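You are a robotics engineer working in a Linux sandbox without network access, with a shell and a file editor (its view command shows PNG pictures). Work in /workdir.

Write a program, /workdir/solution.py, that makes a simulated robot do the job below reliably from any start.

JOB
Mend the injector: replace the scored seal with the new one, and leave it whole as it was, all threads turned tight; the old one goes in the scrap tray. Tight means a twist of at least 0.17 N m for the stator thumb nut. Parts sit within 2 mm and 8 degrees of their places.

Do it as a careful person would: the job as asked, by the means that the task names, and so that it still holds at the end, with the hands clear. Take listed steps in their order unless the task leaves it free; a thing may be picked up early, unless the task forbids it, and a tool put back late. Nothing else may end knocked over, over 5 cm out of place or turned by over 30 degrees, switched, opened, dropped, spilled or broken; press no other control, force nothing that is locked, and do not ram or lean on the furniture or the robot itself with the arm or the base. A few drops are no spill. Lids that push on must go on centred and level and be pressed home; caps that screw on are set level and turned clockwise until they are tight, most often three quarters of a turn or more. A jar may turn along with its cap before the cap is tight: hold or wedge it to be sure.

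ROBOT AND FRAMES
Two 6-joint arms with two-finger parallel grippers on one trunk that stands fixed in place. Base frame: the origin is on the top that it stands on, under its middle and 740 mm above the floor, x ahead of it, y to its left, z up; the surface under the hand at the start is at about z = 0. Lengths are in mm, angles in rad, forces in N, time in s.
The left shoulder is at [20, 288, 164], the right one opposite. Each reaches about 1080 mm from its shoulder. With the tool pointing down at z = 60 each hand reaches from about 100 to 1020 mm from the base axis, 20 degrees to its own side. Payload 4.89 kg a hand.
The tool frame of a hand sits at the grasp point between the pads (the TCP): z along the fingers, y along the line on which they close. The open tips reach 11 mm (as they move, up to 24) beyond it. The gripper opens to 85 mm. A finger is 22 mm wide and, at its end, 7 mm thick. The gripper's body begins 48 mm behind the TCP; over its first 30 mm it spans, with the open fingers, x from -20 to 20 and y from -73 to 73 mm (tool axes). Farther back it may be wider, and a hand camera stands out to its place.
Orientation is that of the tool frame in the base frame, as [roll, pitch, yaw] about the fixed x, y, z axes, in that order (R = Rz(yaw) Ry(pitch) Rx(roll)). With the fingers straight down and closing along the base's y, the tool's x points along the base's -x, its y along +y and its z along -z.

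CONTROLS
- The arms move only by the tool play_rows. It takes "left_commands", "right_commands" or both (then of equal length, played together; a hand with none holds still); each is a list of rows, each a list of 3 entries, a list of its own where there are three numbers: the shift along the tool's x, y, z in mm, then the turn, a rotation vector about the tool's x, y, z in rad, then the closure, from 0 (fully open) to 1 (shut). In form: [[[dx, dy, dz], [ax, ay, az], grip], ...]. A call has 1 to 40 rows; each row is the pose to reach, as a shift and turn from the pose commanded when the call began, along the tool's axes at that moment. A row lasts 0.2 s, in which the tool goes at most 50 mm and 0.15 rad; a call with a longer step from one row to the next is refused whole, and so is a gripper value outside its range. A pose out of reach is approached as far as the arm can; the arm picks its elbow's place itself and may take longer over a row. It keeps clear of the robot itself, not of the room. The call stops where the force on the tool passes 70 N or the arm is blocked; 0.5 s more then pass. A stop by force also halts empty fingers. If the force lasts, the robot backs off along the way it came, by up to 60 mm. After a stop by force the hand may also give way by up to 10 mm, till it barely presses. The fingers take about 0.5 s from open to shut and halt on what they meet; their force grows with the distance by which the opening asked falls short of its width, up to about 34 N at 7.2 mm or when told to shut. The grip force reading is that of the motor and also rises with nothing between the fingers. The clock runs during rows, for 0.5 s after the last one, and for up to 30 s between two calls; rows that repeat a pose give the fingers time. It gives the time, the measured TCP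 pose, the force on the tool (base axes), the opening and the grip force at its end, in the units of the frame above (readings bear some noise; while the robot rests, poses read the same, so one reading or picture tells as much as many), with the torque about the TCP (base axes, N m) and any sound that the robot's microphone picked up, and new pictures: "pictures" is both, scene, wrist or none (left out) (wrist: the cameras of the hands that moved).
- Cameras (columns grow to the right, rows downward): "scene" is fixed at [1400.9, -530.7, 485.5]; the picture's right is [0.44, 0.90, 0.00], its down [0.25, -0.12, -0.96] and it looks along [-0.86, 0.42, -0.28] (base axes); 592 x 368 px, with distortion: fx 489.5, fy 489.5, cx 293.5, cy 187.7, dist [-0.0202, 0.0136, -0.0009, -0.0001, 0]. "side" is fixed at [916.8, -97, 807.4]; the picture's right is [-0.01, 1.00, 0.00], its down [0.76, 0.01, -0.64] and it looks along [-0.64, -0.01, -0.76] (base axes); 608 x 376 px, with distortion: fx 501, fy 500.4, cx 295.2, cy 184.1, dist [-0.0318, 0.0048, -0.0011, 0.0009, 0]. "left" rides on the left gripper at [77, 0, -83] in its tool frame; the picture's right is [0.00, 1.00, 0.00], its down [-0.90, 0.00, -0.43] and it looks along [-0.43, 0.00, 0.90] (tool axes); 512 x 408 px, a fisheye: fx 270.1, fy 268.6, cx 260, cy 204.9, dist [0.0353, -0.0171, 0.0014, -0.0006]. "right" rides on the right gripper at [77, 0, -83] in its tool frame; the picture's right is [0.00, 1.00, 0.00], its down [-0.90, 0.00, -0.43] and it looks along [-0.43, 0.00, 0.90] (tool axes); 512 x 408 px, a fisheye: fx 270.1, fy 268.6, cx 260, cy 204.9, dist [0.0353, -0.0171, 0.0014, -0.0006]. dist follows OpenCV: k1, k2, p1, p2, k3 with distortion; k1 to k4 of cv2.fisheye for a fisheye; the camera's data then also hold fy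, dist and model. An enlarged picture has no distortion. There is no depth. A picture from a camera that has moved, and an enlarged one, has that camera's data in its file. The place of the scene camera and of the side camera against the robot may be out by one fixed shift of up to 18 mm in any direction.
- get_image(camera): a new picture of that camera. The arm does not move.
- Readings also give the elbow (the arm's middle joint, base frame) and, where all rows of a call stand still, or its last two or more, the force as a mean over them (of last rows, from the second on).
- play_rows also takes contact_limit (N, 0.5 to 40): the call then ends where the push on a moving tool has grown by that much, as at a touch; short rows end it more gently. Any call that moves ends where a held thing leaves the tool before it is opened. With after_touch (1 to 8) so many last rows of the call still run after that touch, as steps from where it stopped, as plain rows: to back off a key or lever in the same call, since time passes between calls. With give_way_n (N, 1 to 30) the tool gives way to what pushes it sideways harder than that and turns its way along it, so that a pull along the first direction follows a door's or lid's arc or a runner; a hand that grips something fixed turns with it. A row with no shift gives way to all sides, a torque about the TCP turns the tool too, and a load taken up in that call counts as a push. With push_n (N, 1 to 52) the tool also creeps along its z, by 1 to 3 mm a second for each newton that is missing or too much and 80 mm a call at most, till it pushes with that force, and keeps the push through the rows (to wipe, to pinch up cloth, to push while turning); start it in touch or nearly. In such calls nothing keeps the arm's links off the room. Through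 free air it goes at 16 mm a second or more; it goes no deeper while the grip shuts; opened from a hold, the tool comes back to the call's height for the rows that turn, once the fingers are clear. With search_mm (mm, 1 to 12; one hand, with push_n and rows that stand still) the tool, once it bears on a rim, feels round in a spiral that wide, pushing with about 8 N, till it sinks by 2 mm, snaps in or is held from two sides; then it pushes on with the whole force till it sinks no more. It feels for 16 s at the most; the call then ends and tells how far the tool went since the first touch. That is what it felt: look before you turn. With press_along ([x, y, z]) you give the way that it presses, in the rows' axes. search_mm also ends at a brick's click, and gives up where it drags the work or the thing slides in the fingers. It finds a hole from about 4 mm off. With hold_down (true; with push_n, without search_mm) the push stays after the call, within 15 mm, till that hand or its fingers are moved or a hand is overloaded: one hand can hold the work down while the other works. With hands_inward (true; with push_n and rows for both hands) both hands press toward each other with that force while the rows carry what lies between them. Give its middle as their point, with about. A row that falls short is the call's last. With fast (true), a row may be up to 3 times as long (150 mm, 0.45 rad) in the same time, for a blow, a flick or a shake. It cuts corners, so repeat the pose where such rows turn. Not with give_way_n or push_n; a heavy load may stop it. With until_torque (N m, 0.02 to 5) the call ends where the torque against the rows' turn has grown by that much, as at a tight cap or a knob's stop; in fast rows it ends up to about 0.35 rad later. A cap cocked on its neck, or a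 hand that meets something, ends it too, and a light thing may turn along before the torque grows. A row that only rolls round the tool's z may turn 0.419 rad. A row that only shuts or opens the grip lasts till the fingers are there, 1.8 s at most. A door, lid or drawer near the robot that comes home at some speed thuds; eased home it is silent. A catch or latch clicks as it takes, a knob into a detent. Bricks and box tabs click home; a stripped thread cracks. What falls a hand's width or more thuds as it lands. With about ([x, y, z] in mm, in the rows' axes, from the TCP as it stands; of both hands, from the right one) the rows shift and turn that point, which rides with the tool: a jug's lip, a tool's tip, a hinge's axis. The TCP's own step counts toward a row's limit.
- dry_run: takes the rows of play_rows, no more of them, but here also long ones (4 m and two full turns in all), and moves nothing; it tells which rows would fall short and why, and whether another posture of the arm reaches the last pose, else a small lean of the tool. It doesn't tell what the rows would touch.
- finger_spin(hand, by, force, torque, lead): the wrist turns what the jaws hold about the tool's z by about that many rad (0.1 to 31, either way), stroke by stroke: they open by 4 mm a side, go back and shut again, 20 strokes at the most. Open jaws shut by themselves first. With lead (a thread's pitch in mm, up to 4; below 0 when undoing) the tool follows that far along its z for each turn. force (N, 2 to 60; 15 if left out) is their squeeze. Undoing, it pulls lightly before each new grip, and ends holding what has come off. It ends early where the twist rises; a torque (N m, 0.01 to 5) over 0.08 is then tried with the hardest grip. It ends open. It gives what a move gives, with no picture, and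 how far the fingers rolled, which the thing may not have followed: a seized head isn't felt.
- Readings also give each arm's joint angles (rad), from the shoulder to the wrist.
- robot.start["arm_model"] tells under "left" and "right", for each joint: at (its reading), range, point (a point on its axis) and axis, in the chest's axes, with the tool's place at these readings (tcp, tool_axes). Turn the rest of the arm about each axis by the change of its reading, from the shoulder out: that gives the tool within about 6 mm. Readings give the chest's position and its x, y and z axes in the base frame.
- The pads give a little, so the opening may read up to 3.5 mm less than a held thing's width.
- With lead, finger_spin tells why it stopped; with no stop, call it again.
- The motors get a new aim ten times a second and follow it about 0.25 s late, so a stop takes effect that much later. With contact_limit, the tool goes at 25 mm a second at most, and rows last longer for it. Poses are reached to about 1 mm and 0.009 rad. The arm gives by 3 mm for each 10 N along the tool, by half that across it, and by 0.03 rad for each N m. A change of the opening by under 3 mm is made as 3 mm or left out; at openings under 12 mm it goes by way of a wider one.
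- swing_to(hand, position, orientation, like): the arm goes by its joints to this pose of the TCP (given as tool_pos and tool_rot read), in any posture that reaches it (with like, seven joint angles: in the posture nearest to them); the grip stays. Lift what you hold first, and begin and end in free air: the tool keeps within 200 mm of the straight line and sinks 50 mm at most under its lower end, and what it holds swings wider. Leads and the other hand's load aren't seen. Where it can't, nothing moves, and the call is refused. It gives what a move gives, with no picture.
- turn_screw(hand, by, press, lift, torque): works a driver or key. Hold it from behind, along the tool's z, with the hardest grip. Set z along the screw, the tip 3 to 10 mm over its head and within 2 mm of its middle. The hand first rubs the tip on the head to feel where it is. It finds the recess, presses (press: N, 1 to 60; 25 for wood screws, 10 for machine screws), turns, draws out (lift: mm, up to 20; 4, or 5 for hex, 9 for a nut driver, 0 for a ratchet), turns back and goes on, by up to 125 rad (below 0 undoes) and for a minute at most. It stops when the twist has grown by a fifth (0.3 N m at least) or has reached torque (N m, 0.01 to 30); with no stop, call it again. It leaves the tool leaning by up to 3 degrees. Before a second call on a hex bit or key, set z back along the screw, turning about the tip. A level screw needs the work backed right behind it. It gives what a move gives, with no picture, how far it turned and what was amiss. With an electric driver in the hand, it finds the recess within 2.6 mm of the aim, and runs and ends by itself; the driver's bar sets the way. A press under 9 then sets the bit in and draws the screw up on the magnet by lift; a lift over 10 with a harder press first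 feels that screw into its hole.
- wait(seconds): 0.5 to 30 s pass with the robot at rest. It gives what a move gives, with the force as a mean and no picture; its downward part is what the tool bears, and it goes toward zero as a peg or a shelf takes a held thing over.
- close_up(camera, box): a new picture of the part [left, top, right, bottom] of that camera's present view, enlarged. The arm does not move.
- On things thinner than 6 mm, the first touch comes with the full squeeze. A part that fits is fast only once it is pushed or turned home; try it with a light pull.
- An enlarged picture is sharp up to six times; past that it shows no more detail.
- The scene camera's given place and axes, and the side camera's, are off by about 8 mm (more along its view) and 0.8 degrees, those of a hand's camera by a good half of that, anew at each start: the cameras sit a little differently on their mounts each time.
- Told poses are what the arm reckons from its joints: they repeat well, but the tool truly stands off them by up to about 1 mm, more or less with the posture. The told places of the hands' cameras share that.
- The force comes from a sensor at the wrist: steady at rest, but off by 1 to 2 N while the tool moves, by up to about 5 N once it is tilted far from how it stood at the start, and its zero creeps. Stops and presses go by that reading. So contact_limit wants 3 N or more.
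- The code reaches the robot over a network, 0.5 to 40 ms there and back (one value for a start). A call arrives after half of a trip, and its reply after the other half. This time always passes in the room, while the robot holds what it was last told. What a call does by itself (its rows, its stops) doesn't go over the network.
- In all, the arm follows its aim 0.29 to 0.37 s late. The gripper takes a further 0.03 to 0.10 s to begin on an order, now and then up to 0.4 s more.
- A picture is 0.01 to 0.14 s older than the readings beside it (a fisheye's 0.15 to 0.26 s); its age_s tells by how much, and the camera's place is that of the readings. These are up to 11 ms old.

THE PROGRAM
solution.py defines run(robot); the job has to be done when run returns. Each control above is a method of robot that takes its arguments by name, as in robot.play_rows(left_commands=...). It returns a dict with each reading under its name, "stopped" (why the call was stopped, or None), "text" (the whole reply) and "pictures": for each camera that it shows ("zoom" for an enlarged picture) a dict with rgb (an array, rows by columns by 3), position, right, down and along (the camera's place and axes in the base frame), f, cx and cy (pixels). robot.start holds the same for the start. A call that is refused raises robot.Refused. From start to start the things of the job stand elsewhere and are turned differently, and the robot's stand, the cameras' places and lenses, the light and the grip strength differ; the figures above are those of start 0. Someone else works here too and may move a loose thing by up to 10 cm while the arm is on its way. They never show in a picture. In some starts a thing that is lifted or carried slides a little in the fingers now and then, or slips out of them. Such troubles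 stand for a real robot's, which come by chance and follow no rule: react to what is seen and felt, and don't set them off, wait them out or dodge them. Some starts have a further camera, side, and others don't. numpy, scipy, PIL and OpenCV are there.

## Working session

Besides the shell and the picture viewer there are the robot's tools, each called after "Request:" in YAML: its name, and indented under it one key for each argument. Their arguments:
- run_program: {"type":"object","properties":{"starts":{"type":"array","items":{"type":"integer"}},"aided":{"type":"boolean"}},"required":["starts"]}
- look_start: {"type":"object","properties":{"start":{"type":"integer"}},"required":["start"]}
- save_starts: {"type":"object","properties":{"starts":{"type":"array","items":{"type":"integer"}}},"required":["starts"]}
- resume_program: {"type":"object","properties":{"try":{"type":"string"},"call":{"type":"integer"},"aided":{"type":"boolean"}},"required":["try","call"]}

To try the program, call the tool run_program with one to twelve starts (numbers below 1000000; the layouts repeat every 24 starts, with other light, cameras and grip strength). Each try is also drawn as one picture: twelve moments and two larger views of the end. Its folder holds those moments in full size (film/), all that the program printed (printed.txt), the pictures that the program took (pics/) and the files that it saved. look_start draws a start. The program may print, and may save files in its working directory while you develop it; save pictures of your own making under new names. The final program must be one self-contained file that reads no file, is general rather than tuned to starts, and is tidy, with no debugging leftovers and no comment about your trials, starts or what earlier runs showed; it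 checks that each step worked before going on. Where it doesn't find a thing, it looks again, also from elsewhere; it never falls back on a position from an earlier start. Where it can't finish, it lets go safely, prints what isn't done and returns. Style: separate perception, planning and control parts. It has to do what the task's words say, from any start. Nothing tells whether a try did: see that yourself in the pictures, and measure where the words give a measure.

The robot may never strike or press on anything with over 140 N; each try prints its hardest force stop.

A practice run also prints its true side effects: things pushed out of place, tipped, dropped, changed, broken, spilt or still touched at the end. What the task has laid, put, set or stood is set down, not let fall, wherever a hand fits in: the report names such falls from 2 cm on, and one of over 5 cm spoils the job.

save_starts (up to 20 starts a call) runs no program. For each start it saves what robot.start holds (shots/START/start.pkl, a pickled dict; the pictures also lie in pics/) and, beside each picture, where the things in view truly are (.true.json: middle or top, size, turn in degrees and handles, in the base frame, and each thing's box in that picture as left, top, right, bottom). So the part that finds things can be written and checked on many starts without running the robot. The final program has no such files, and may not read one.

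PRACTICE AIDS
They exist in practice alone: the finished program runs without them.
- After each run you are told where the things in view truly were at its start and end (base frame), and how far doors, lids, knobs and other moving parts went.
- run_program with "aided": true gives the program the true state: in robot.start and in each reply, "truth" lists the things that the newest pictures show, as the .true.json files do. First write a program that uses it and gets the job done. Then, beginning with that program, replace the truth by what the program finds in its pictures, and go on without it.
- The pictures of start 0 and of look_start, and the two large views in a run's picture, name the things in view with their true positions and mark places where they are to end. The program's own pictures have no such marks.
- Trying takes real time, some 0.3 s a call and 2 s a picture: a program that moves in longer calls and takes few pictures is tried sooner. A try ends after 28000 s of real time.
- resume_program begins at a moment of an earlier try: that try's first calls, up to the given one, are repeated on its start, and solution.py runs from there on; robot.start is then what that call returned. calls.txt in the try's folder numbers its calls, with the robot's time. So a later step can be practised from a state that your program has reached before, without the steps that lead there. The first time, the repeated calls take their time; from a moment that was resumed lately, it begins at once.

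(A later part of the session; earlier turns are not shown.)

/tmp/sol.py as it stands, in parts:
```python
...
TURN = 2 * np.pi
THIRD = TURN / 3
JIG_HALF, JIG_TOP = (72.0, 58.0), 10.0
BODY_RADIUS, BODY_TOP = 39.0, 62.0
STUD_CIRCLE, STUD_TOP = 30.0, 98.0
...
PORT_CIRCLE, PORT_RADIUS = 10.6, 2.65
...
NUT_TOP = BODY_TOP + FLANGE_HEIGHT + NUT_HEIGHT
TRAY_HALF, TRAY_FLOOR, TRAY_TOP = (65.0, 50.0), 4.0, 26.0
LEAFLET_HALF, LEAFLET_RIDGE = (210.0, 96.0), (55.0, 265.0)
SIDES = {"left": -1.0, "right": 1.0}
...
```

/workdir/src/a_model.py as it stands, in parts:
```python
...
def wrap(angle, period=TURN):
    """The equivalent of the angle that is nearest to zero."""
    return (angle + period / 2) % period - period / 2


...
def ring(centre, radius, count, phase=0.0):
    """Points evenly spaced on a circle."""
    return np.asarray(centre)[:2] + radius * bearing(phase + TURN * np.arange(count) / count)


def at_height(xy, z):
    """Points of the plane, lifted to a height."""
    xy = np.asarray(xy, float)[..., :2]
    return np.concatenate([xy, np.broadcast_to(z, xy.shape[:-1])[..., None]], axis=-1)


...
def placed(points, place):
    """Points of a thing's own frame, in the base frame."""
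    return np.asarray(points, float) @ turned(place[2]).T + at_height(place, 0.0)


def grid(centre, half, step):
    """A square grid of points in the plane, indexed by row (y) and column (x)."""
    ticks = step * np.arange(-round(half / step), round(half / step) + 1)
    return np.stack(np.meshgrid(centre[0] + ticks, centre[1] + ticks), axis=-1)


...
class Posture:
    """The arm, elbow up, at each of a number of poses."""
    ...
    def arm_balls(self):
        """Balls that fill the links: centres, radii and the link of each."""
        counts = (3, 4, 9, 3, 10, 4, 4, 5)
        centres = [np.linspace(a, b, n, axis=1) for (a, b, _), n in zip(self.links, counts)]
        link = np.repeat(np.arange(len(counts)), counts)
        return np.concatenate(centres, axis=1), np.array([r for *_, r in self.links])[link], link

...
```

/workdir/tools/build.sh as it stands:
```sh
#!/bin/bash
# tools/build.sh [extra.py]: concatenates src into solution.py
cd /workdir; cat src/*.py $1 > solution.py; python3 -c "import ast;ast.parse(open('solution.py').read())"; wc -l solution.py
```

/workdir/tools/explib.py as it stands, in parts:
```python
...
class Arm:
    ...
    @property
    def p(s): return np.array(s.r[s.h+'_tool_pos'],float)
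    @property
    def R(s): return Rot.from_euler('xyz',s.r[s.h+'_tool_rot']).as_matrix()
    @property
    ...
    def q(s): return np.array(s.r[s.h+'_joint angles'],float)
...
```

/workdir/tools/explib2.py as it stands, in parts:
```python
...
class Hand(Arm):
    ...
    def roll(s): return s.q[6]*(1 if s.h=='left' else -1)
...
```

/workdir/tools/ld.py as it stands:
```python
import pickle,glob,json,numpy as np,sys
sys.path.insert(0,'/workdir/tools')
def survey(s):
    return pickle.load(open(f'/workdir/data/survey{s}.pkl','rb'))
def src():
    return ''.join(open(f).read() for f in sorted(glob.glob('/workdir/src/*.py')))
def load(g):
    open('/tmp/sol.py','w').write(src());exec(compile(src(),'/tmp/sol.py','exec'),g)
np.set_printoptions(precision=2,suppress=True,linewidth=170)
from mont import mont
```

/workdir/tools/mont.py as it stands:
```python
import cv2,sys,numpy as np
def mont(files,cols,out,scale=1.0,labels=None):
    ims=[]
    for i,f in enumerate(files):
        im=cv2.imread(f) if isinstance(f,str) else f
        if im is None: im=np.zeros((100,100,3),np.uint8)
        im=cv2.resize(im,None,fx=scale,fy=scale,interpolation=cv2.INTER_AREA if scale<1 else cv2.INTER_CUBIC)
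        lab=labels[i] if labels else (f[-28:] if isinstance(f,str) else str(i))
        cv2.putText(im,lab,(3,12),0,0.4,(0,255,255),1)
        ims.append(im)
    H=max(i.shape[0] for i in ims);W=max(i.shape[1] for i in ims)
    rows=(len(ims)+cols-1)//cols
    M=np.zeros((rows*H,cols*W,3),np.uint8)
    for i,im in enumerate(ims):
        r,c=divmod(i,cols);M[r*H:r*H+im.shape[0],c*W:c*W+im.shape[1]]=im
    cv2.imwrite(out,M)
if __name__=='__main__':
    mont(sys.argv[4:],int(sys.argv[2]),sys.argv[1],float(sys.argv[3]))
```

```bash
cd /workdir && cat > src/b_perception.py <<'E'
# ======================================================================================
# Perception
# ======================================================================================

WORK_CENTRE, WORK_HALF = (240.0, 0.0), 560.0


class Picture:
    """A picture with its camera. Its colours are taken relative to the table's.

    mount corrects the camera's told place (3 shifts in mm, 3 turns in mrad, in its own axes);
    table is the table's colour in this camera, and is taken from the picture if left out.
    """

    def __init__(self, shot, mount=np.zeros(6), table=None):
        self.shot = shot
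        self.set_mount(mount)
        rgb = cv2.GaussianBlur(shot["rgb"].astype(np.float32), (0, 0), 0.8)
        log = np.log(rgb + 6)
        colour = np.dstack([log[..., 0] - log[..., 2], log[..., 0] - log[..., 1], log.mean(2)])
        self.table = self._table_colour(colour) if table is None else table
        warm, red, light = np.moveaxis(colour - self.table, -1, 0)
        hue = red / np.maximum(warm, 0.1)
        planes = {
            "bright": rgb[..., 0] / 255,
            "light": log[..., 0],
            "warm": warm,
            "table": (np.abs(warm) < 0.11) & (light > -0.75),
            "blue": warm < -0.17,
            "grey": (warm > 0.08) & (warm < 0.26) & (light > -0.4),
            "cream": (warm > 0.245) & (warm < 0.42) & (light > -0.6),
            "tan": (warm > 0.42) & (warm < 1.0) & (hue > 0.27) & (hue < 0.42),
            "brass": (warm > 0.8) & (hue < 0.3),
            "brown": (warm > 0.55) & (hue > 0.42) & (hue < 0.65),
            "red": (warm > 0.5) & (hue > 0.7)}
        self.planes = {name: plane.astype(np.float32) for name, plane in planes.items()}

    def set_mount(self, mount):
        told = np.stack([self.shot[name] for name in ("right", "down", "along")], axis=1)
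        self.position = self.shot["position"] + told @ mount[:3]
        self.axes = told @ Rotation.from_rotvec(mount[3:] / 1000).as_matrix()

    def _table_colour(self, colour):
        """The table is the bluest colour that covers much of the work area."""
        seen = self.read(colour, at_height(grid(WORK_CENTRE, 280, 8), 0.0)).reshape(-1, 3)
        seen = seen[seen[:, 2] > 4.0]
        levels = np.arange(-0.5, 0.2, 0.01)
        counts = np.array([np.sum(np.abs(seen[:, 0] - level) < 0.03) for level in levels])
        level = levels[np.argmax(counts > 0.3 * counts.max())]
        for _ in range(5):
            table = np.median(seen[np.abs(seen[:, 0] - level) < 0.05], axis=0)
            level = table[0]
        return table

    def project(self, points):
        """Pixel places (column, row) of points in space."""
        shot, local = self.shot, (np.asarray(points, float) - self.position) @ self.axes
        aside = np.hypot(local[..., 0], local[..., 1]) + 1e-9
        if shot.get("model") == "fisheye":
            angle = np.arctan2(aside, local[..., 2])
            radius = angle * np.polyval([*shot["dist"][::-1], 1.0], np.minimum(angle, 1.3) ** 2)
        else:
            radius = aside / np.maximum(local[..., 2], 1.0)
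        focal = np.array([shot["f"], shot.get("fy", shot["f"])])
        return local[..., :2] * (radius / aside)[..., None] * focal + [shot["cx"], shot["cy"]]

    def read(self, plane, points):
        """A plane's values where points in space appear; 0 outside the picture."""
        image = self.planes[plane] if isinstance(plane, str) else plane
        pixels = self.project(points).astype(np.float32)
        count = pixels.size // 2
        block = np.resize(pixels, (count // 1024 + 1, 1024, 2))
        values = cv2.remap(image, block, None, cv2.INTER_LINEAR).reshape((-1,) + image.shape[2:])
        return values[:count].reshape(pixels.shape[:-1] + image.shape[2:])

    def covered_by(self, centres, radii):
        """The mask of the pixels that some balls cover."""
        mask = np.zeros(self.shot["rgb"].shape[:2], np.uint8)
        skin = np.array([d for d in itertools.product((-1, 0, 1), repeat=3) if any(d)], float)
        skin /= np.linalg.norm(skin, axis=1, keepdims=True)
        for centre, radius in zip(centres, radii):
            if (centre - self.position) @ self.axes[:, 2] > radius:
                outline = self.project(centre + radius * skin).astype(np.int32)
                cv2.fillConvexPoly(mask, cv2.convexHull(outline), 1)
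        return mask > 0


# ---- Templates: terms of (plane, points in the thing's frame, weight); the first gives seeds.

def disc(radius, z, centre=(0.0, 0.0)):
    return at_height(np.vstack([ring(centre, radius, 8), ring(centre, radius / 2, 4)]), z)


def circle(radius, z, count=16, phase=0.0):
    return at_height(ring((0.0, 0.0), radius, count, phase), z)


def border(half, grow, z, count=6):
    """Points along the four sides of a rectangle that is grown by a margin."""
    x, y = np.add(half, grow)
    corners = [(x, -y), (x, y), (-x, y), (-x, -y), (x, -y)]
    sides = [np.linspace(a, b, 2 * count + 1)[1::2] for a, b in zip(corners, corners[1:])]
    return at_height(np.vstack(sides), z)


STUDS = ring((0.0, 0.0), STUD_CIRCLE, 3, TURN / 4)
PORTS = ring((0.0, 0.0), PORT_CIRCLE, 6)
GROOVE_ANGLES = (THIRD * np.arange(3)[:, None] - TURN / 4 + np.linspace(-0.45, 0.45, 9)).ravel()

JIG_LOOK = [("blue", border(JIG_HALF, -8, JIG_TOP), 0.8), ("grey", disc(30, BODY_TOP), 0.1),
            ("blue", border(JIG_HALF, 10, JIG_TOP), -0.8), ("table", border(JIG_HALF, 14, 0), 0.1)]
INJECTOR_LOOK = [("brass", np.vstack([disc(8, NUT_TOP - 5, stud) for stud in STUDS]), 1.0),
                 ("brass", at_height(-STUDS, NUT_TOP), -0.3)] + JIG_LOOK
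TRAY_LOOK = [("red", border(TRAY_HALF, -5, TRAY_TOP), 0.6), ("red", disc(30, TRAY_TOP), 0.4),
             ("red", border(TRAY_HALF, 5, TRAY_TOP), -0.3), ("red", border(TRAY_HALF, 3, 0), -0.3),
             ("red", border(TRAY_HALF, -8, 0), 0.3)]


def small_thing_look(plane, radius, z):
    """A patch of one colour on the table."""
    return [(plane, disc(0.7 * radius, z), 0.6), (plane, circle(radius + 14, z), -0.4),
            ("table", circle(radius + 18, z), 0.4)]


def score(picture, template, places):
    """How well a template fits at each place."""
    cos, sin = np.cos(places[:, 2:]), np.sin(places[:, 2:])
    total = 0.0
    for plane, points, weight in template:
        x, y, z = points.T
        xy = np.stack([places[:, :1] + cos * x - sin * y, places[:, 1:2] + sin * x + cos * y], -1)
        total = total + weight * picture.read(plane, at_height(xy, z)).mean(axis=1)
    return total


def places_around(place, reach, step, turns=(0.0,)):
    points = grid(place, reach, step).reshape(-1, 2)
    return np.vstack([at_height(points, place[2] + turn) for turn in turns])


def best_place(picture, template, places):
    scores = score(picture, template, places)
    return scores.max(), places[scores.argmax()]


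def find_all(picture, template, period=0.0):
    """Where in the work area a template fits, as (score, place), best first.

    period is the turn after which the template repeats itself; 0 for a round one.
    """
    plane, points, _ = template[0]
    size = np.linalg.norm(points[:, :2], axis=1).max()
    area = grid(WORK_CENTRE, WORK_HALF, 4)
    blobs = ndimage.gaussian_filter(picture.read(plane, at_height(area, points[0, 2])), size / 5)
    peaks = (blobs == ndimage.maximum_filter(blobs, 9)) & (blobs > 0.08)
    turns = np.arange(0, period, 0.2) if period else [0.0]
    nudges = np.linspace(-0.12, 0.12, 7) if period else [0.0]
    found = []
    for seed in area[peaks][np.argsort(-blobs[peaks])][:30]:
        places = places_around([*seed, 0.0], 0.6 * size, size / 6, turns)
        _, place = best_place(picture, template, places)
        places = places_around(place, max(size / 6, 6), 1.5, nudges)
        scores = score(picture, template, places)
        found.append((scores.max(), places[scores > scores.max() - 0.02].mean(axis=0)))
    return sorted(found, key=lambda hit: -hit[0])


def find(pictures, template, least, period=0.0):
    """The places, best first, where a template fits well in any of the pictures."""
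    hits = [hit for picture in pictures for hit in find_all(picture, template, period)]
    return [place for fit, place in sorted(hits, key=lambda hit: -hit[0]) if fit >= least]


def find_leaflet(views):
    """The place of the standing leaflet, or None. views: (picture, mask of the robot) pairs."""
    (x, y), (ridge, top) = LEAFLET_HALF, LEAFLET_RIDGE
    panel = np.array([(-x, -y, 0), (x, -y, 0), (x, ridge, top), (-x, ridge, top)])
    foot = np.array([(-x, -y, 0), (x, -y, 0), (x, y, 0), (-x, y, 0)])
    faces = [np.vstack(np.linspace(face, np.roll(face, -1, 0), 6, endpoint=False, axis=1))
             for face in (panel, foot)]
    votes = []
    for picture, robot in views:
        planes = picture.planes
        vote = planes["cream"] - 1.5 * planes["table"] - 0.3 * planes["grey"]
        votes.append((picture, np.where(robot, np.float32(0), vote)))

    def overlap(place):
        total = 0.0
        for picture, vote in votes:
            mask = np.zeros(vote.shape, np.uint8)
            for face in faces:
                cv2.fillPoly(mask, [picture.project(placed(face, place)).astype(np.int32)], 1)
            distance = np.linalg.norm(at_height(place, top / 2) - picture.position)
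            pixel_area = (distance / picture.shot["f"]) ** 2
            total += cv2.mean(vote, mask)[0] * cv2.countNonZero(mask) * pixel_area
        return total

    def climb(place):
        best = overlap(place)
        for step in (24, 12, 6, 3):
            moves = [np.array(m) * [step, step, step / x]
                     for m in itertools.product((-1, 0, 1), repeat=3) if any(m)]
            for _ in range(8):
                fit, move = max((overlap(place + m), i) for i, m in enumerate(moves))
                if fit <= best:
                    break
                best, place = fit, place + moves[move]
        return best, place

    sheet = np.vstack(np.linspace(np.linspace(panel[0], panel[1], 17)[1::2],
                                  np.linspace(panel[3], panel[2], 17)[1::2], 9)[1::2])
    places = places_around(WORK_CENTRE, WORK_HALF, 40, np.arange(0, TURN, TURN / 24))
    scores = sum(score(picture, [(vote, sheet, 1.0)], places) for picture, vote in votes)
    results = []
    for _ in range(5):
        seed = places[scores.argmax()]
        results.append(climb(seed))
        near = np.linalg.norm(places[:, :2] - seed[:2], axis=1) < 90
        scores[near & (np.abs(wrap(places[:, 2] - seed[2])) < 0.6)] = -np.inf
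    area, place = max(results, key=lambda result: result[0])
    return place if area > 0.1 * 2 * x * top else None


def bare_table(pictures, points):
    """Which points of the table's plane are seen to be bare table."""
    return np.max([p.read("table", at_height(points, 0.0)) for p in pictures], axis=0) > 0.5


E
cat > tools/t_coarse.py <<'E'
import sys,time;sys.path.insert(0,'tools')
from ld import *;load(globals())
def pose_of(r,h):
    R=Rotation.from_euler('xyz',r[h+'_tool_rot']).as_matrix();return np.r_[r[h+'_tool_pos'],np.arctan2(R[1,0],R[0,0]),np.arcsin(-R[2,0])]
def robmask(pic,r):
    m=False
    for h in SIDES:
        P=Posture(h,pose_of(r,h));c,rad,_=P.arm_balls();m=m|pic.covered_by(c[0],rad)
    m=m|pic.covered_by(np.linspace([0,0,115],[-162,0,850],30),[22]*30)
    return m
ims=[];lab=[];out={}
for s in range(24,48):
    p,t,r,st=survey(s);t0=time.time()
    pics=[Picture(p[h]) for h in SIDES]
    def rep(T,period,tr):
        o=[]
        for pic in pics:
            H=find_all(pic,T,period);c=np.array(tr.get('centre',tr.get('top'))[:2])
            good=[h for h in H if np.linalg.norm(h[1][:2]-c)<35];bad=[h for h in H if np.linalg.norm(h[1][:2]-c)>=35]
            o.append('%.2f(%2.0f,%4.0f)/%.2f'%(good[0][0] if good else 0,np.linalg.norm(good[0][1][:2]-c) if good else 0,np.degrees(wrap(good[0][1][2]-np.radians(tr['yaw']),period)) if good and period else 0,bad[0][0] if bad else 0))
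        return ' '.join(o)
    a=rep(INJECTOR_LOOK,TURN,t['valve stator']);b=rep(TRAY_LOOK,np.pi,t['scrap']);c=rep(small_thing_look('tan',16,7),0,t['new seal']);t1=time.time()
    L=find_leaflet([(pic,robmask(pic,r)) for pic in pics]);out[s]=L
    tl=[x for x in st['truth']+list(t.values()) if x['name']=='leaflet' and abs(x['centre'][1])<600]
    print(s,'inj',a,'tray',b,'seal',c,'leaf',None if L is None else np.round([*L[:2],np.degrees(wrap(L[2]))]),(tl[0]['centre'][:2],tl[0]['yaw']) if tl else '','%.1f %.1f'%(t1-t0,time.time()-t1))
    pic=min(pics,key=lambda q:abs(q.position[1]));im=pic.shot['rgb'][...,::-1].copy()
    if L is not None:
        P=np.array([[-210,-96,0],[210,-96,0],[210,55,265],[-210,55,265]]);Q=np.concatenate([np.linspace(P[i],P[(i+1)%4],20) for i in range(4)])
        cv2.polylines(im,[np.int32(pic.project(placed(Q,L)))],True,(0,0,255),1)
    if not tl:ims.append(im);lab.append(str(s))
mont(ims,4,'view/a.png',.8,lab);pickle.dump(out,open('data/leaflets.pkl','wb'))
E
python3 tools/t_coarse.py
```

```text
Traceback (most recent call last):
  File "/workdir/tools/t_coarse.py", line 23, in <module>
    L=find_leaflet([(pic,robmask(pic,r)) for pic in pics]);out[s]=L
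  File "/tmp/sol.py", line 378, in find_leaflet
    places = places_around(WORK_CENTRE, WORK_HALF, 40, np.arange(0, TURN, TURN / 24))
  File "/tmp/sol.py", line 304, in places_around
    return np.vstack([at_height(points, place[2] + turn) for turn in turns])
                                        ~~~~~^^^
IndexError: tuple index out of range
```

View /workdir/view/a.png

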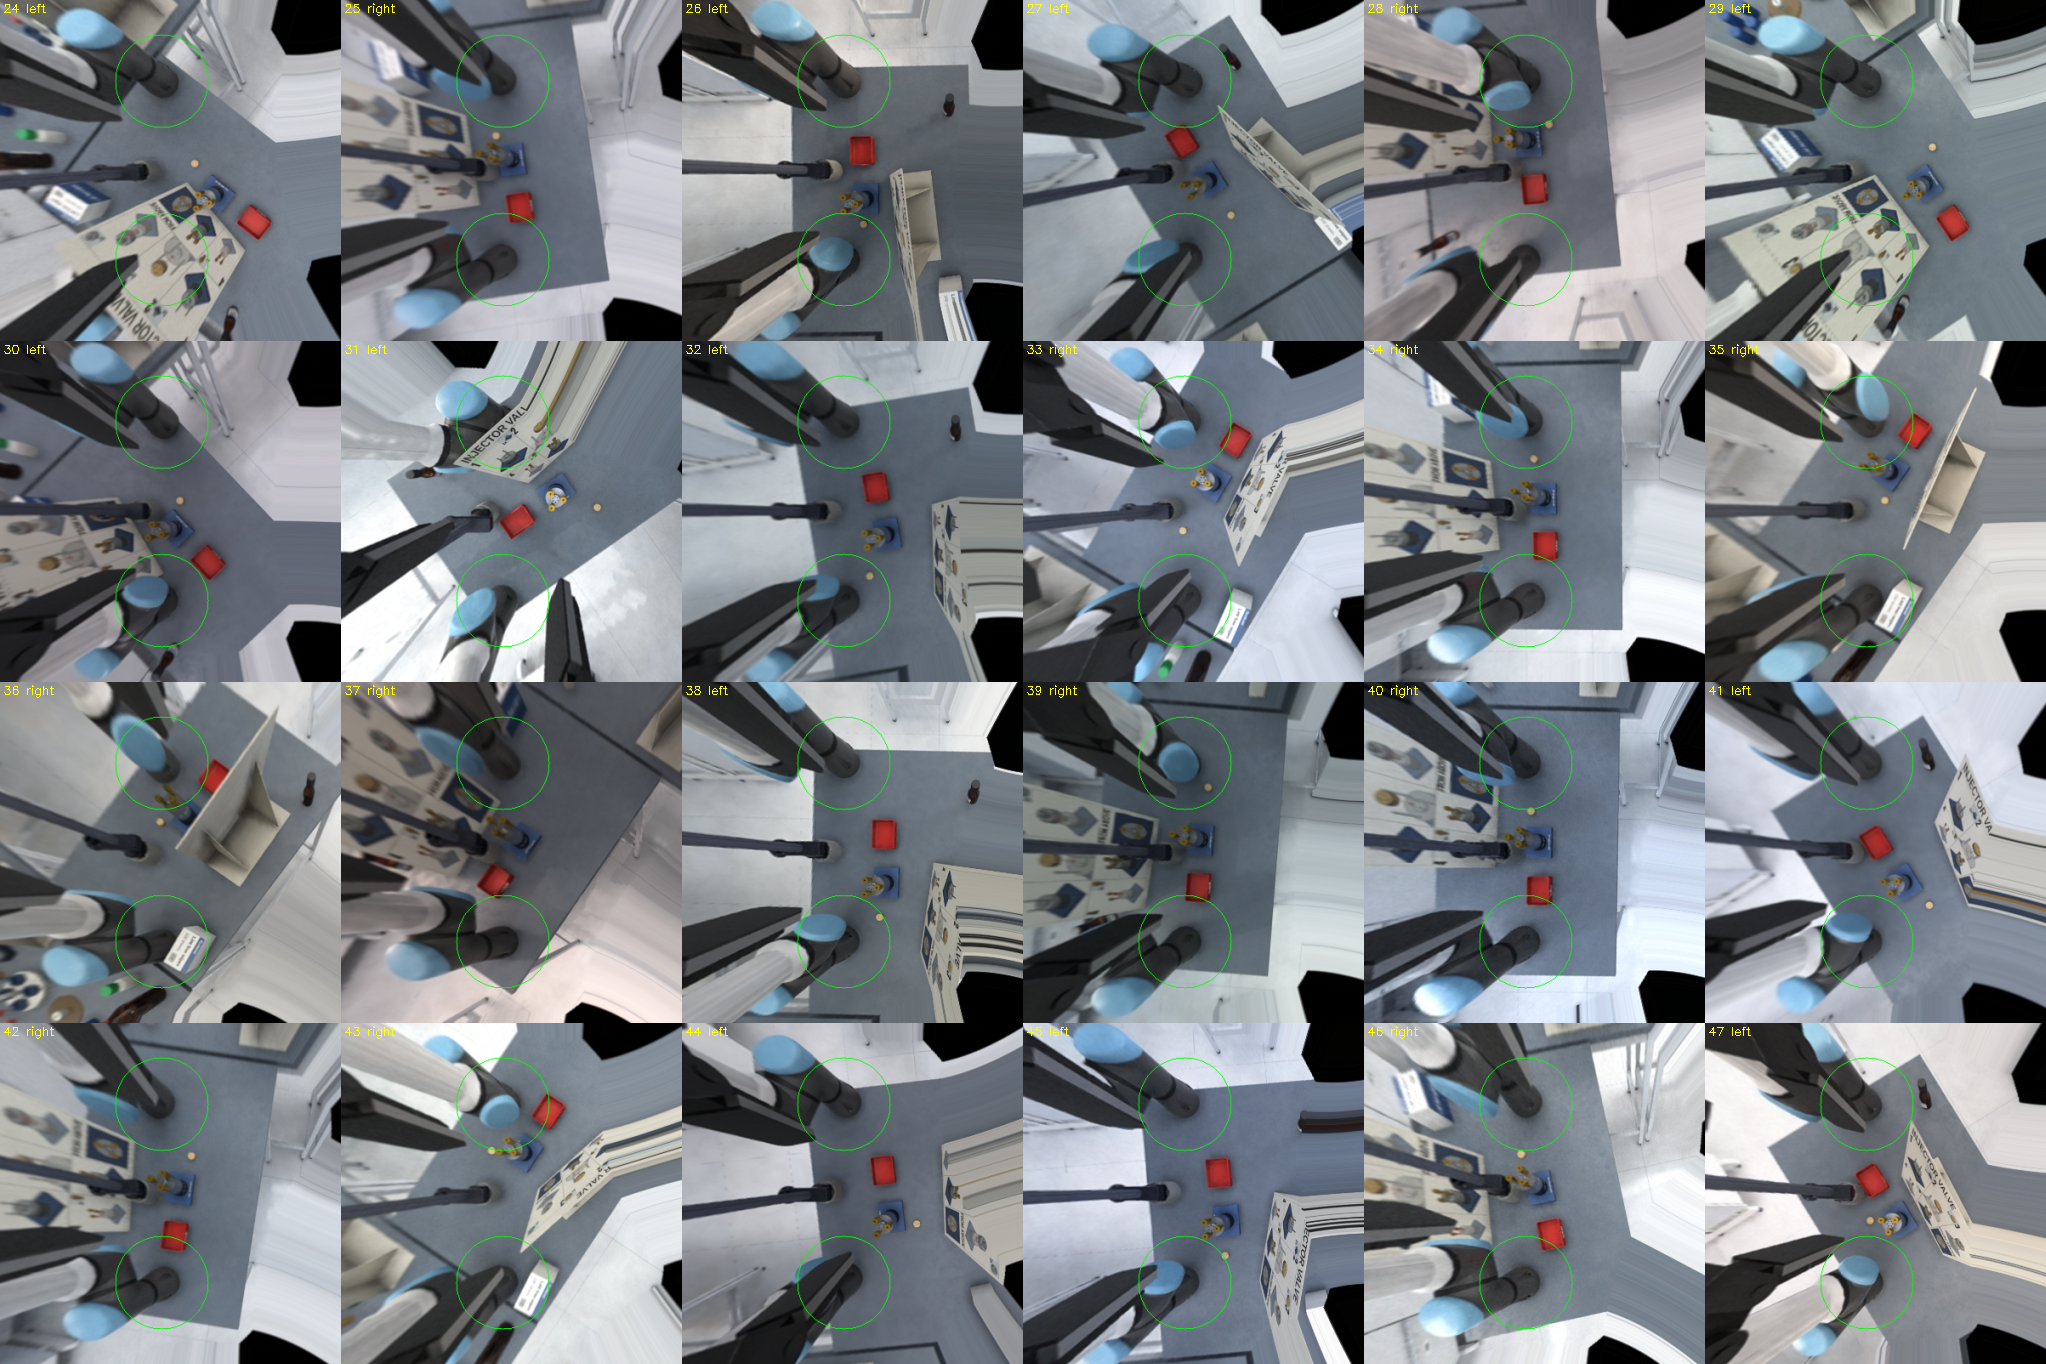

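```bash
cd /workdir && sed -i 's/places_around(WORK_CENTRE, WORK_HALF/places_around([*WORK_CENTRE, 0.0], WORK_HALF/' src/b_perception.py && python3 tools/t_coarse.py
```

```text
24 inj 1.72( 4,  -1)/0.00 1.64( 6,  -1)/0.00 tray 1.12( 2,  -1)/0.00 1.15( 9,  -0)/0.00 seal 1.00( 6,   0)/0.59 1.00( 6,   0)/0.57 leaf [-184.  866.  -57.] ([242.0, -275.0], 131.0) 0.2 0.6
25 inj 1.70( 8,   1)/0.00 1.62( 6,  -1)/0.00 tray 1.02( 6,   1)/0.00 1.05( 7,   1)/0.00 seal 0.88(13,   0)/0.63 0.99( 9,   0)/0.64 leaf None  0.2 0.4
26 inj 1.77( 4,  -1)/0.00 1.54( 7,   1)/0.00 tray 1.09( 7,  -0)/0.00 1.05( 8,  -2)/0.00 seal 1.00( 4,   0)/0.56 1.00( 7,   0)/0.56 leaf None ([397.0, -215.0], -83.0) 0.1 0.3
27 inj 1.70(12,   1)/0.00 1.54( 3,   2)/0.00 tray 1.08(13,  -1)/0.00 0.98( 5,   1)/0.00 seal 1.00( 8,   0)/0.66 1.00( 8,   0)/0.54 leaf None ([506.0, 39.0], -43.0) 0.1 0.4
28 inj 1.41(11,  -1)/0.00 1.68( 6,  -3)/0.00 tray 1.02(12,  -1)/0.20 1.09( 6,   0)/0.19 seal 1.00( 9,   0)/0.47 1.00( 5,   0)/0.56 leaf None  0.2 0.4
29 inj 1.77( 2,  -0)/0.00 1.64( 3,   0)/0.00 tray 1.11( 5,   2)/0.00 0.95(33,  -0)/0.00 seal 1.00( 3,   0)/0.60 1.00( 7,   0)/0.65 leaf None ([151.0, -244.0], 127.0) 0.2 0.4
30 inj 1.72( 7,   0)/0.00 1.64( 1,  -2)/0.00 tray 1.09( 1,  -2)/0.00 1.11( 2,  -0)/0.00 seal 1.00( 6,   0)/0.57 1.00( 4,   0)/0.60 leaf [-153.  893.  -72.]  0.1 0.7
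31 inj 1.75( 5,   0)/0.00 1.74( 1,  -1)/0.00 tray 1.10( 7,   1)/0.00 0.97( 3,   7)/0.21 seal 1.00( 7,   0)/0.59 1.00( 3,   0)/0.60 leaf None ([279.0, 345.0], 42.0) 0.2 0.4
32 inj 1.79( 3,   0)/0.00 1.59(10,  -1)/0.00 tray 1.10( 4,  -1)/0.00 1.05(13,  -2)/0.00 seal 1.00( 2,   0)/0.62 1.00( 8,   0)/0.54 leaf None ([576.0, -173.0], -89.0) 0.2 0.4
33 inj 1.59(27,  -2)/0.00 1.78( 7,  -0)/0.00 tray 1.17(23,  -1)/0.00 1.14( 4,   1)/0.00 seal 1.00(35,   0)/0.66 1.00( 9,   0)/0.57 leaf None ([419.0, 103.0], -116.0) 0.2 0.4
34 inj 1.63(11,   1)/0.00 1.73(12,   1)/0.00 tray 1.00(11,  -1)/0.17 1.07(16,   0)/0.00 seal 0.93( 7,   0)/0.68 1.00(11,   0)/0.61 leaf None  0.2 0.4
35 inj 0.00( 0,   0)/0.00 1.70(10,  -2)/0.00 tray 1.11( 9,  -1)/0.00 1.09( 8,  -4)/0.00 seal 0.00( 0,   0)/0.50 1.00( 9,   0)/0.65 leaf [-668. -348.  113.] ([443.0, 125.0], -114.0) 0.1 1.0
36 inj 1.57(12,   2)/0.00 1.14(22,   3)/0.00 tray 1.13(15,   0)/0.00 1.01(26,  -0)/0.00 seal 0.00( 0,   0)/0.66 1.00(21,   0)/0.64 leaf None  0.1 0.5
37 inj 1.65(15,  -1)/0.00 1.74( 9,  -2)/0.00 tray 1.04(16,  -1)/0.00 1.04( 6,   0)/0.00 seal 1.00(15,   0)/0.51 0.51(31,   0)/0.58 leaf None  0.1 0.5
38 inj 1.77( 4,  -0)/0.00 1.63( 5,   1)/0.00 tray 1.10( 3,   0)/0.00 1.01( 7,  -3)/0.00 seal 1.00( 3,   0)/0.55 1.00( 2,   0)/0.64 leaf None ([548.0, -273.0], -98.0) 0.1 0.5
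39 inj 1.49(20,  -1)/0.00 1.70( 7,  -2)/0.00 tray 1.00(20,  -0)/0.00 1.09( 3,  -1)/0.00 seal 1.00(10,   0)/0.50 1.00( 7,   0)/0.60 leaf None  0.1 0.4
40 inj 1.66( 6,  -1)/0.00 1.75( 3,  -0)/0.00 tray 0.97( 9,  -2)/0.18 1.07( 7,  -2)/0.00 seal 1.00( 6,   0)/0.88 1.00( 3,   0)/0.61 leaf None  0.2 0.4
41 inj 1.77( 3,   1)/0.00 1.63( 6,  -1)/0.00 tray 1.05( 5,   0)/0.00 1.11( 6,   1)/0.00 seal 1.00( 3,   0)/0.58 1.00( 4,   0)/0.60 leaf None ([551.0, -17.0], -68.0) 0.1 0.3
42 inj 1.69(16,   2)/0.00 1.70( 2,   1)/0.00 tray 0.97(20,  -5)/0.17 1.08( 5,   1)/0.00 seal 1.00(11,   0)/0.67 1.00( 5,   0)/0.61 leaf None  0.2 0.5
43 inj 0.00( 0,   0)/0.00 1.74( 6,  -1)/0.00 tray 1.16( 9,  -1)/0.00 1.10( 8,  -1)/0.00 seal 0.00( 0,   0)/0.59 0.93(10,   0)/0.63 leaf [-677. -314.   84.] ([445.0, 89.0], -137.0) 0.1 0.8
44 inj 1.71(19,   1)/0.00 1.65( 7,   2)/0.00 tray 1.15(16,   1)/0.00 1.07(13,  -1)/0.00 seal 1.00(18,   0)/0.56 1.00( 8,   0)/0.61 leaf None ([617.0, 8.0], -88.0) 0.1 0.4
45 inj 1.76( 5,   1)/0.00 1.63( 5,   0)/0.00 tray 1.10( 7,  -0)/0.00 1.07(10,  -2)/0.00 seal 1.00( 6,   0)/0.58 1.00( 5,   0)/0.56 leaf [ 542. -243.  -98.] ([547.0, -219.0], -99.0) 0.1 0.6
46 inj 1.77( 7,  -1)/0.00 1.68( 6,  -1)/0.00 tray 1.00(12,   5)/0.00 1.09( 5,   0)/0.00 seal 1.00( 5,   0)/0.62 1.00( 8,   0)/0.80 leaf None  0.1 0.4
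47 inj 1.81( 2,  -1)/0.00 1.61(12,   2)/0.00 tray 1.10( 6,  -0)/0.00 1.05(17,  -1)/0.00 seal 0.98( 2,   0)/0.51 0.88(11,   0)/0.63 leaf None ([409.0, -58.0], -63.0) 0.1 0.3
```

```bash
cd /workdir && cat > /tmp/a.py <<'E'
import sys;sys.path.insert(0,'tools')
from ld import *;load(globals())
exec(open('tools/t_coarse.py').read().split('ims=[]')[0])
for s in range(24,48):
    p,t,r,st=survey(s)
    tl=[x for x in st['truth']+list(t.values()) if x['name']=='leaflet' and abs(x['centre'][1])<600]
    if not tl:continue
    L=[*tl[0]['centre'][:2],np.radians(tl[0]['yaw'])]
    P=placed([[x,-96+151*f,265*f] for x in np.linspace(-190,190,30) for f in np.linspace(.1,.9,20)],L)
    for h in SIDES:
        pic=Picture(p[h]);w=pic.read('warm',P);w=w[w!=0]
        l=Posture(h,pose_of(r,h)).links[2];g=pic.read('warm',np.linspace(l[0][0],l[1][0],60)[15:30])
        print(s,h[0],pic.table,'leaf',np.percentile(w,[10,30,50,70,90]) if len(w) else '','arm %.2f'%np.median(g))
E
python3 /tmp/a.py
```

```text
24 l [-0.15 -0.07  4.77] leaf [-0.03  0.18  0.22  0.23  0.23] arm 0.12
24 r [-0.19 -0.1   4.81] leaf [-0.13  0.18  0.22  0.23  0.23] arm 0.15
26 l [-0.13 -0.06  4.55] leaf [0.11 0.17 0.19 0.2  0.22] arm 0.22
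26 r [-0.1  -0.05  4.71] leaf [-0.04  0.14  0.18  0.19  0.2 ] arm 0.14
27 l [-0.2  -0.11  4.58] leaf [0.11 0.19 0.22 0.23 0.24] arm 0.14
27 r [-0.14 -0.1   4.85] leaf [-0.1   0.18  0.21  0.22  0.22] arm 0.14
29 l [-0.16 -0.1   4.78] leaf [-0.11  0.16  0.21  0.22  0.23] arm 0.14
29 r [-0.08 -0.05  4.79] leaf [-0.09  0.17  0.2   0.21  0.22] arm 0.12
31 l [-0.19 -0.1   4.81] leaf [0.01 0.18 0.21 0.22 0.23] arm 0.15
31 r [-0.26 -0.14  4.63] leaf [-0.18  0.13  0.18  0.19  0.21] arm 0.12
32 l [-0.22 -0.11  4.55] leaf [-0.01  0.2   0.23  0.24  0.24] arm 0.14
32 r [-0.16 -0.08  4.72] leaf [0.   0.2  0.23 0.24 0.25] arm 0.16
33 l [-0.23 -0.1   4.64] leaf [0.03 0.19 0.23 0.24 0.25] arm 0.19
33 r [-0.22 -0.1   4.84] leaf [0.01 0.19 0.22 0.23 0.23] arm 0.15
35 l [-0.11 -0.05  4.78] leaf [0.   0.19 0.22 0.22 0.24] arm 0.18
35 r [-0.11 -0.06  4.79] leaf [0.11 0.15 0.17 0.19 0.21] arm 0.17
38 l [-0.17 -0.09  4.69] leaf [-0.02  0.2   0.24  0.24  0.25] arm 0.10
38 r [-0.23 -0.12  4.85] leaf [0.06 0.2  0.23 0.23 0.24] arm 0.15
41 l [-0.22 -0.09  4.74] leaf [-0.08  0.21  0.24  0.24  0.25] arm 0.14
41 r [-0.14 -0.04  4.88] leaf [-0.11  0.19  0.23  0.23  0.24] arm 0.17
43 l [-0.17 -0.09  4.69] leaf [-0.06  0.2   0.24  0.24  0.25] arm 0.19
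43 r [-0.15 -0.08  4.82] leaf [0.04 0.18 0.22 0.22 0.23] arm 0.16
44 l [-0.18 -0.07  4.61] leaf [-0.13  0.11  0.2   0.23  0.23] arm 0.13
44 r [-0.3  -0.17  4.66] leaf [-0.09  0.18  0.22  0.23  0.24] arm 0.15
45 l [-0.26 -0.11  4.72] leaf [0.06 0.22 0.25 0.25 0.26] arm 0.14
45 r [-0.25 -0.1   4.8 ] leaf [0.   0.21 0.24 0.25 0.26] arm 0.18
47 l [-0.1  -0.04  4.73] leaf [0.   0.18 0.21 0.21 0.23] arm 0.13
47 r [-0.13 -0.04  4.81] leaf [-0.01  0.18  0.21  0.21  0.22] arm 0.16
```

```bash
cd /workdir && cat > /tmp/a.py <<'E'
import sys;sys.path.insert(0,'tools')
from ld import *;load(globals())
ims=[];lab=[]
for s in(25,26,35,37,39,43):
    p,t,r,st=survey(s)
    for h in SIDES:
        pic=Picture(p[h]);L=np.log(cv2.GaussianBlur(p[h]['rgb'].astype(np.float32),(0,0),.8)+6)
        y=(L[...,0]-L[...,2]-pic.table[0])-2*(L[...,0]-L[...,1]-pic.table[1]);y=cv2.GaussianBlur(y,(0,0),1.2)
        ims.append(cv2.applyColorMap(np.uint8(np.clip(y*1000+100,0,255)),cv2.COLORMAP_TURBO));lab.append(f'{s} {h}')
ims[0][:20,256:]=cv2.applyColorMap(np.tile(np.arange(256,dtype=np.uint8)//20*20,(20,1)),cv2.COLORMAP_TURBO)
mont(ims,4,'view/a.png',.8,lab)
E
python3 /tmp/a.py
```

```text
(no output)
```

View /workdir/view/a.png

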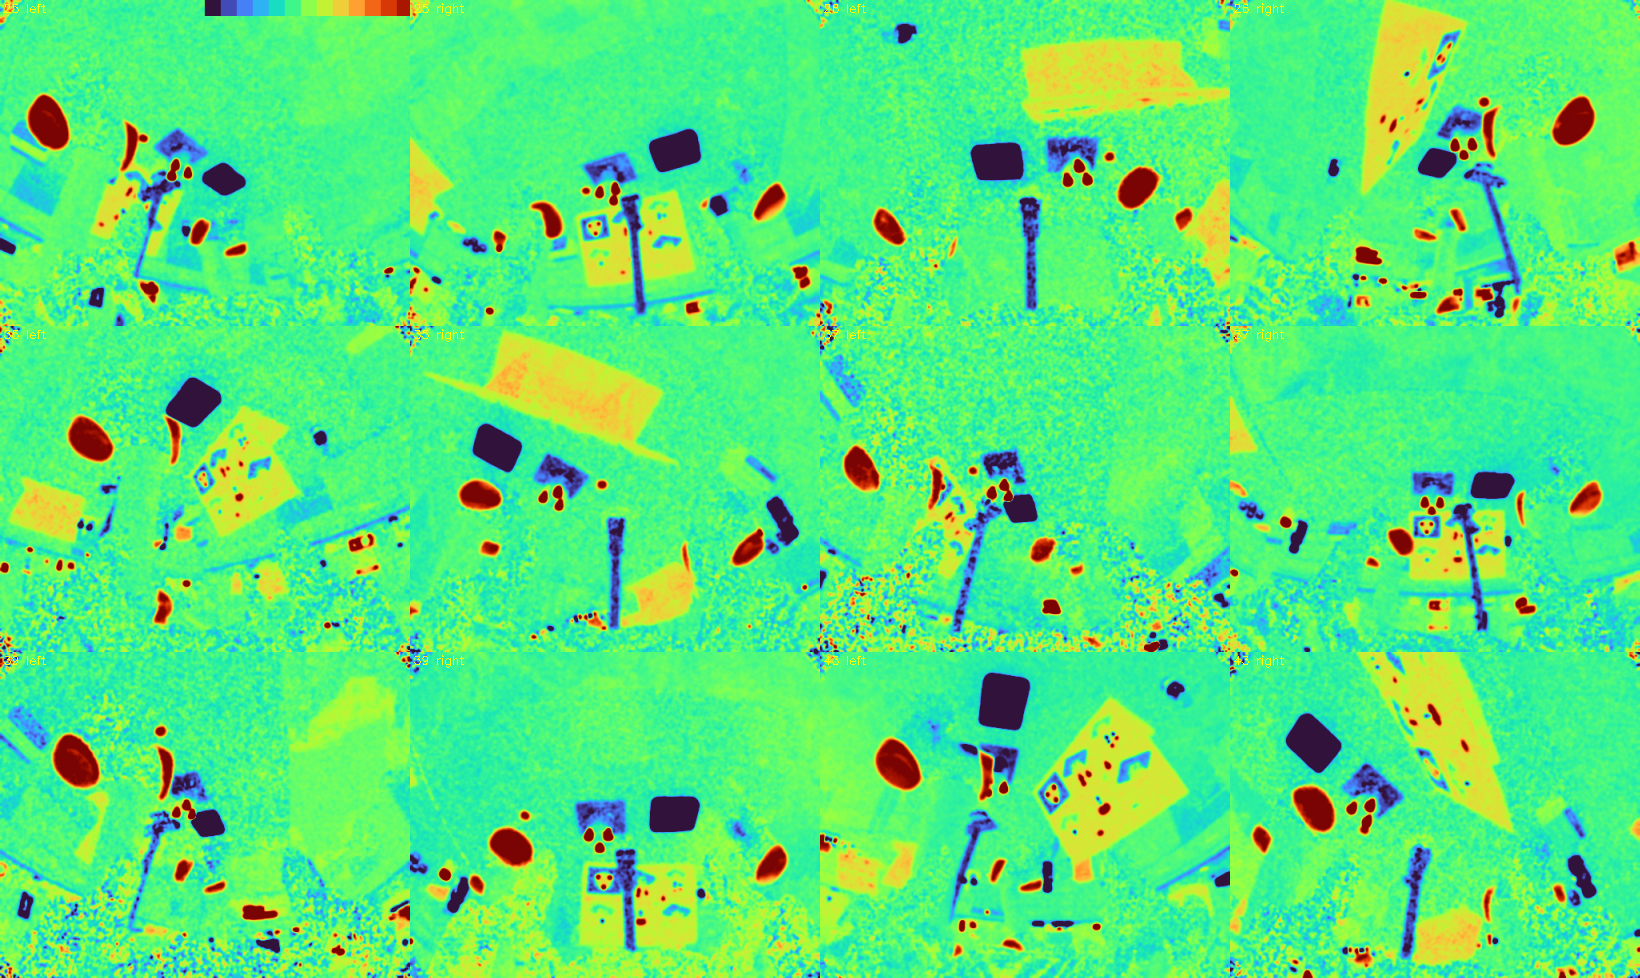

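```bash
cd /workdir && python3 - <<'E'
f='src/b_perception.py';s=open(f).read()
s=s.replace('''        planes = {
''','''        yellow = cv2.GaussianBlur(warm - 2 * red, (0, 0), 1.2)
        planes = {
''')
s=s.replace('''(np.abs(warm) < 0.11) & (light > -0.75),''','''(np.abs(warm) < 0.085) & (np.abs(yellow) < 0.04) & (light > -0.75),''')
s=s.replace('''"blue": warm < -0.17,''','''"blue": (warm < -0.17) & (yellow < 0.05),''')
s=s.replace('''(warm > 0.08) & (warm < 0.26) & (light > -0.4),''','''(warm > 0.07) & (warm < 0.3) & (yellow < 0.025) & (light > -0.3),''')
s=s.replace('''(warm > 0.245) & (warm < 0.42) & (light > -0.6),''','''(warm > 0.13) & (warm < 0.42) & (yellow > 0.03) & (light > -0.6),''')
open(f,'w').write(s)
E
python3 tools/t_coarse.py | sed 's/inj.*seal//'
```

```text
24  1.00( 6,   0)/0.59 1.00( 6,   0)/0.57 leaf [ 239. -283.  130.] ([242.0, -275.0], 131.0) 0.2 0.6
25  0.88(13,   0)/0.59 0.99( 8,   0)/0.62 leaf [-286.   18.  -83.]  0.1 0.7
26  1.00( 4,   0)/0.54 1.00( 7,   0)/0.49 leaf [ 398. -211.  -82.] ([397.0, -215.0], -83.0) 0.1 0.5
27  1.00( 8,   0)/0.64 1.00( 8,   0)/0.54 leaf [498.  48. -44.] ([506.0, 39.0], -43.0) 0.2 0.5
28  1.00( 9,   0)/0.41 1.00( 5,   0)/0.54 leaf [-320.  217.  -88.]  0.2 0.6
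29  1.00( 3,   0)/0.60 1.00( 7,   0)/0.60 leaf [ 147. -247.  128.] ([151.0, -244.0], 127.0) 0.1 0.5
30  1.00( 6,   0)/0.48 1.00( 4,   0)/0.58 leaf [-398. -140.  -52.]  0.1 0.5
31  1.00( 7,   0)/0.59 1.00( 3,   0)/0.55 leaf [271. 351.  44.] ([279.0, 345.0], 42.0) 0.2 0.5
32  1.00( 2,   0)/0.62 1.00( 8,   0)/0.51 leaf [ 580. -175.  -89.] ([576.0, -173.0], -89.0) 0.1 0.5
33  1.00(35,   0)/0.64 1.00( 9,   0)/0.52 leaf [ 426.  116. -116.] ([419.0, 103.0], -116.0) 0.2 0.5
34  0.93( 6,   0)/0.65 1.00(11,   0)/0.58 leaf [-274.    6.  -84.]  0.2 0.5
35  0.00( 0,   0)/0.50 1.00( 9,   0)/0.62 leaf [-590. -252.  -35.] ([443.0, 125.0], -114.0) 0.1 0.6
36  0.00( 0,   0)/0.64 1.00(21,   0)/0.63 leaf [ 465.   71. -124.]  0.1 0.5
37  1.00(15,   0)/0.45 0.51(31,   0)/0.52 leaf [-151.  113.   58.]  0.2 0.6
38  1.00( 3,   0)/0.53 1.00( 2,   0)/0.60 leaf [ 546. -274.  -98.] ([548.0, -273.0], -98.0) 0.2 0.6
39  1.00(10,   0)/0.48 1.00( 7,   0)/0.60 leaf [-189.  -40.   79.]  0.2 0.5
40  1.00( 6,   0)/0.87 1.00( 3,   0)/0.57 leaf [-176.  142.   88.]  0.2 0.8
41  1.00( 3,   0)/0.58 1.00( 4,   0)/0.60 leaf [551. -17. -68.] ([551.0, -17.0], -68.0) 0.2 0.5
42  1.00(11,   0)/0.65 1.00( 5,   0)/0.54 leaf [-275.   37.  -91.]  0.2 0.6
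43  0.00( 0,   0)/0.59 0.93(10,   0)/0.62 leaf [ 448.   87. -138.] ([445.0, 89.0], -137.0) 0.1 0.5
44  1.00(18,   0)/0.47 1.00( 8,   0)/0.58 leaf [622.  18. -88.] ([617.0, 8.0], -88.0) 0.2 0.5
45  1.00( 6,   0)/0.58 1.00( 5,   0)/0.55 leaf [ 548. -219.  -98.] ([547.0, -219.0], -99.0) 0.1 0.5
46  1.00( 5,   0)/0.61 1.00( 8,   0)/0.65 leaf [-215.  -57.   95.]  0.2 0.5
47  0.97( 3,   0)/0.43 0.87(12,   0)/0.59 leaf [406. -62. -63.] ([409.0, -58.0], -63.0) 0.2 0.4
```

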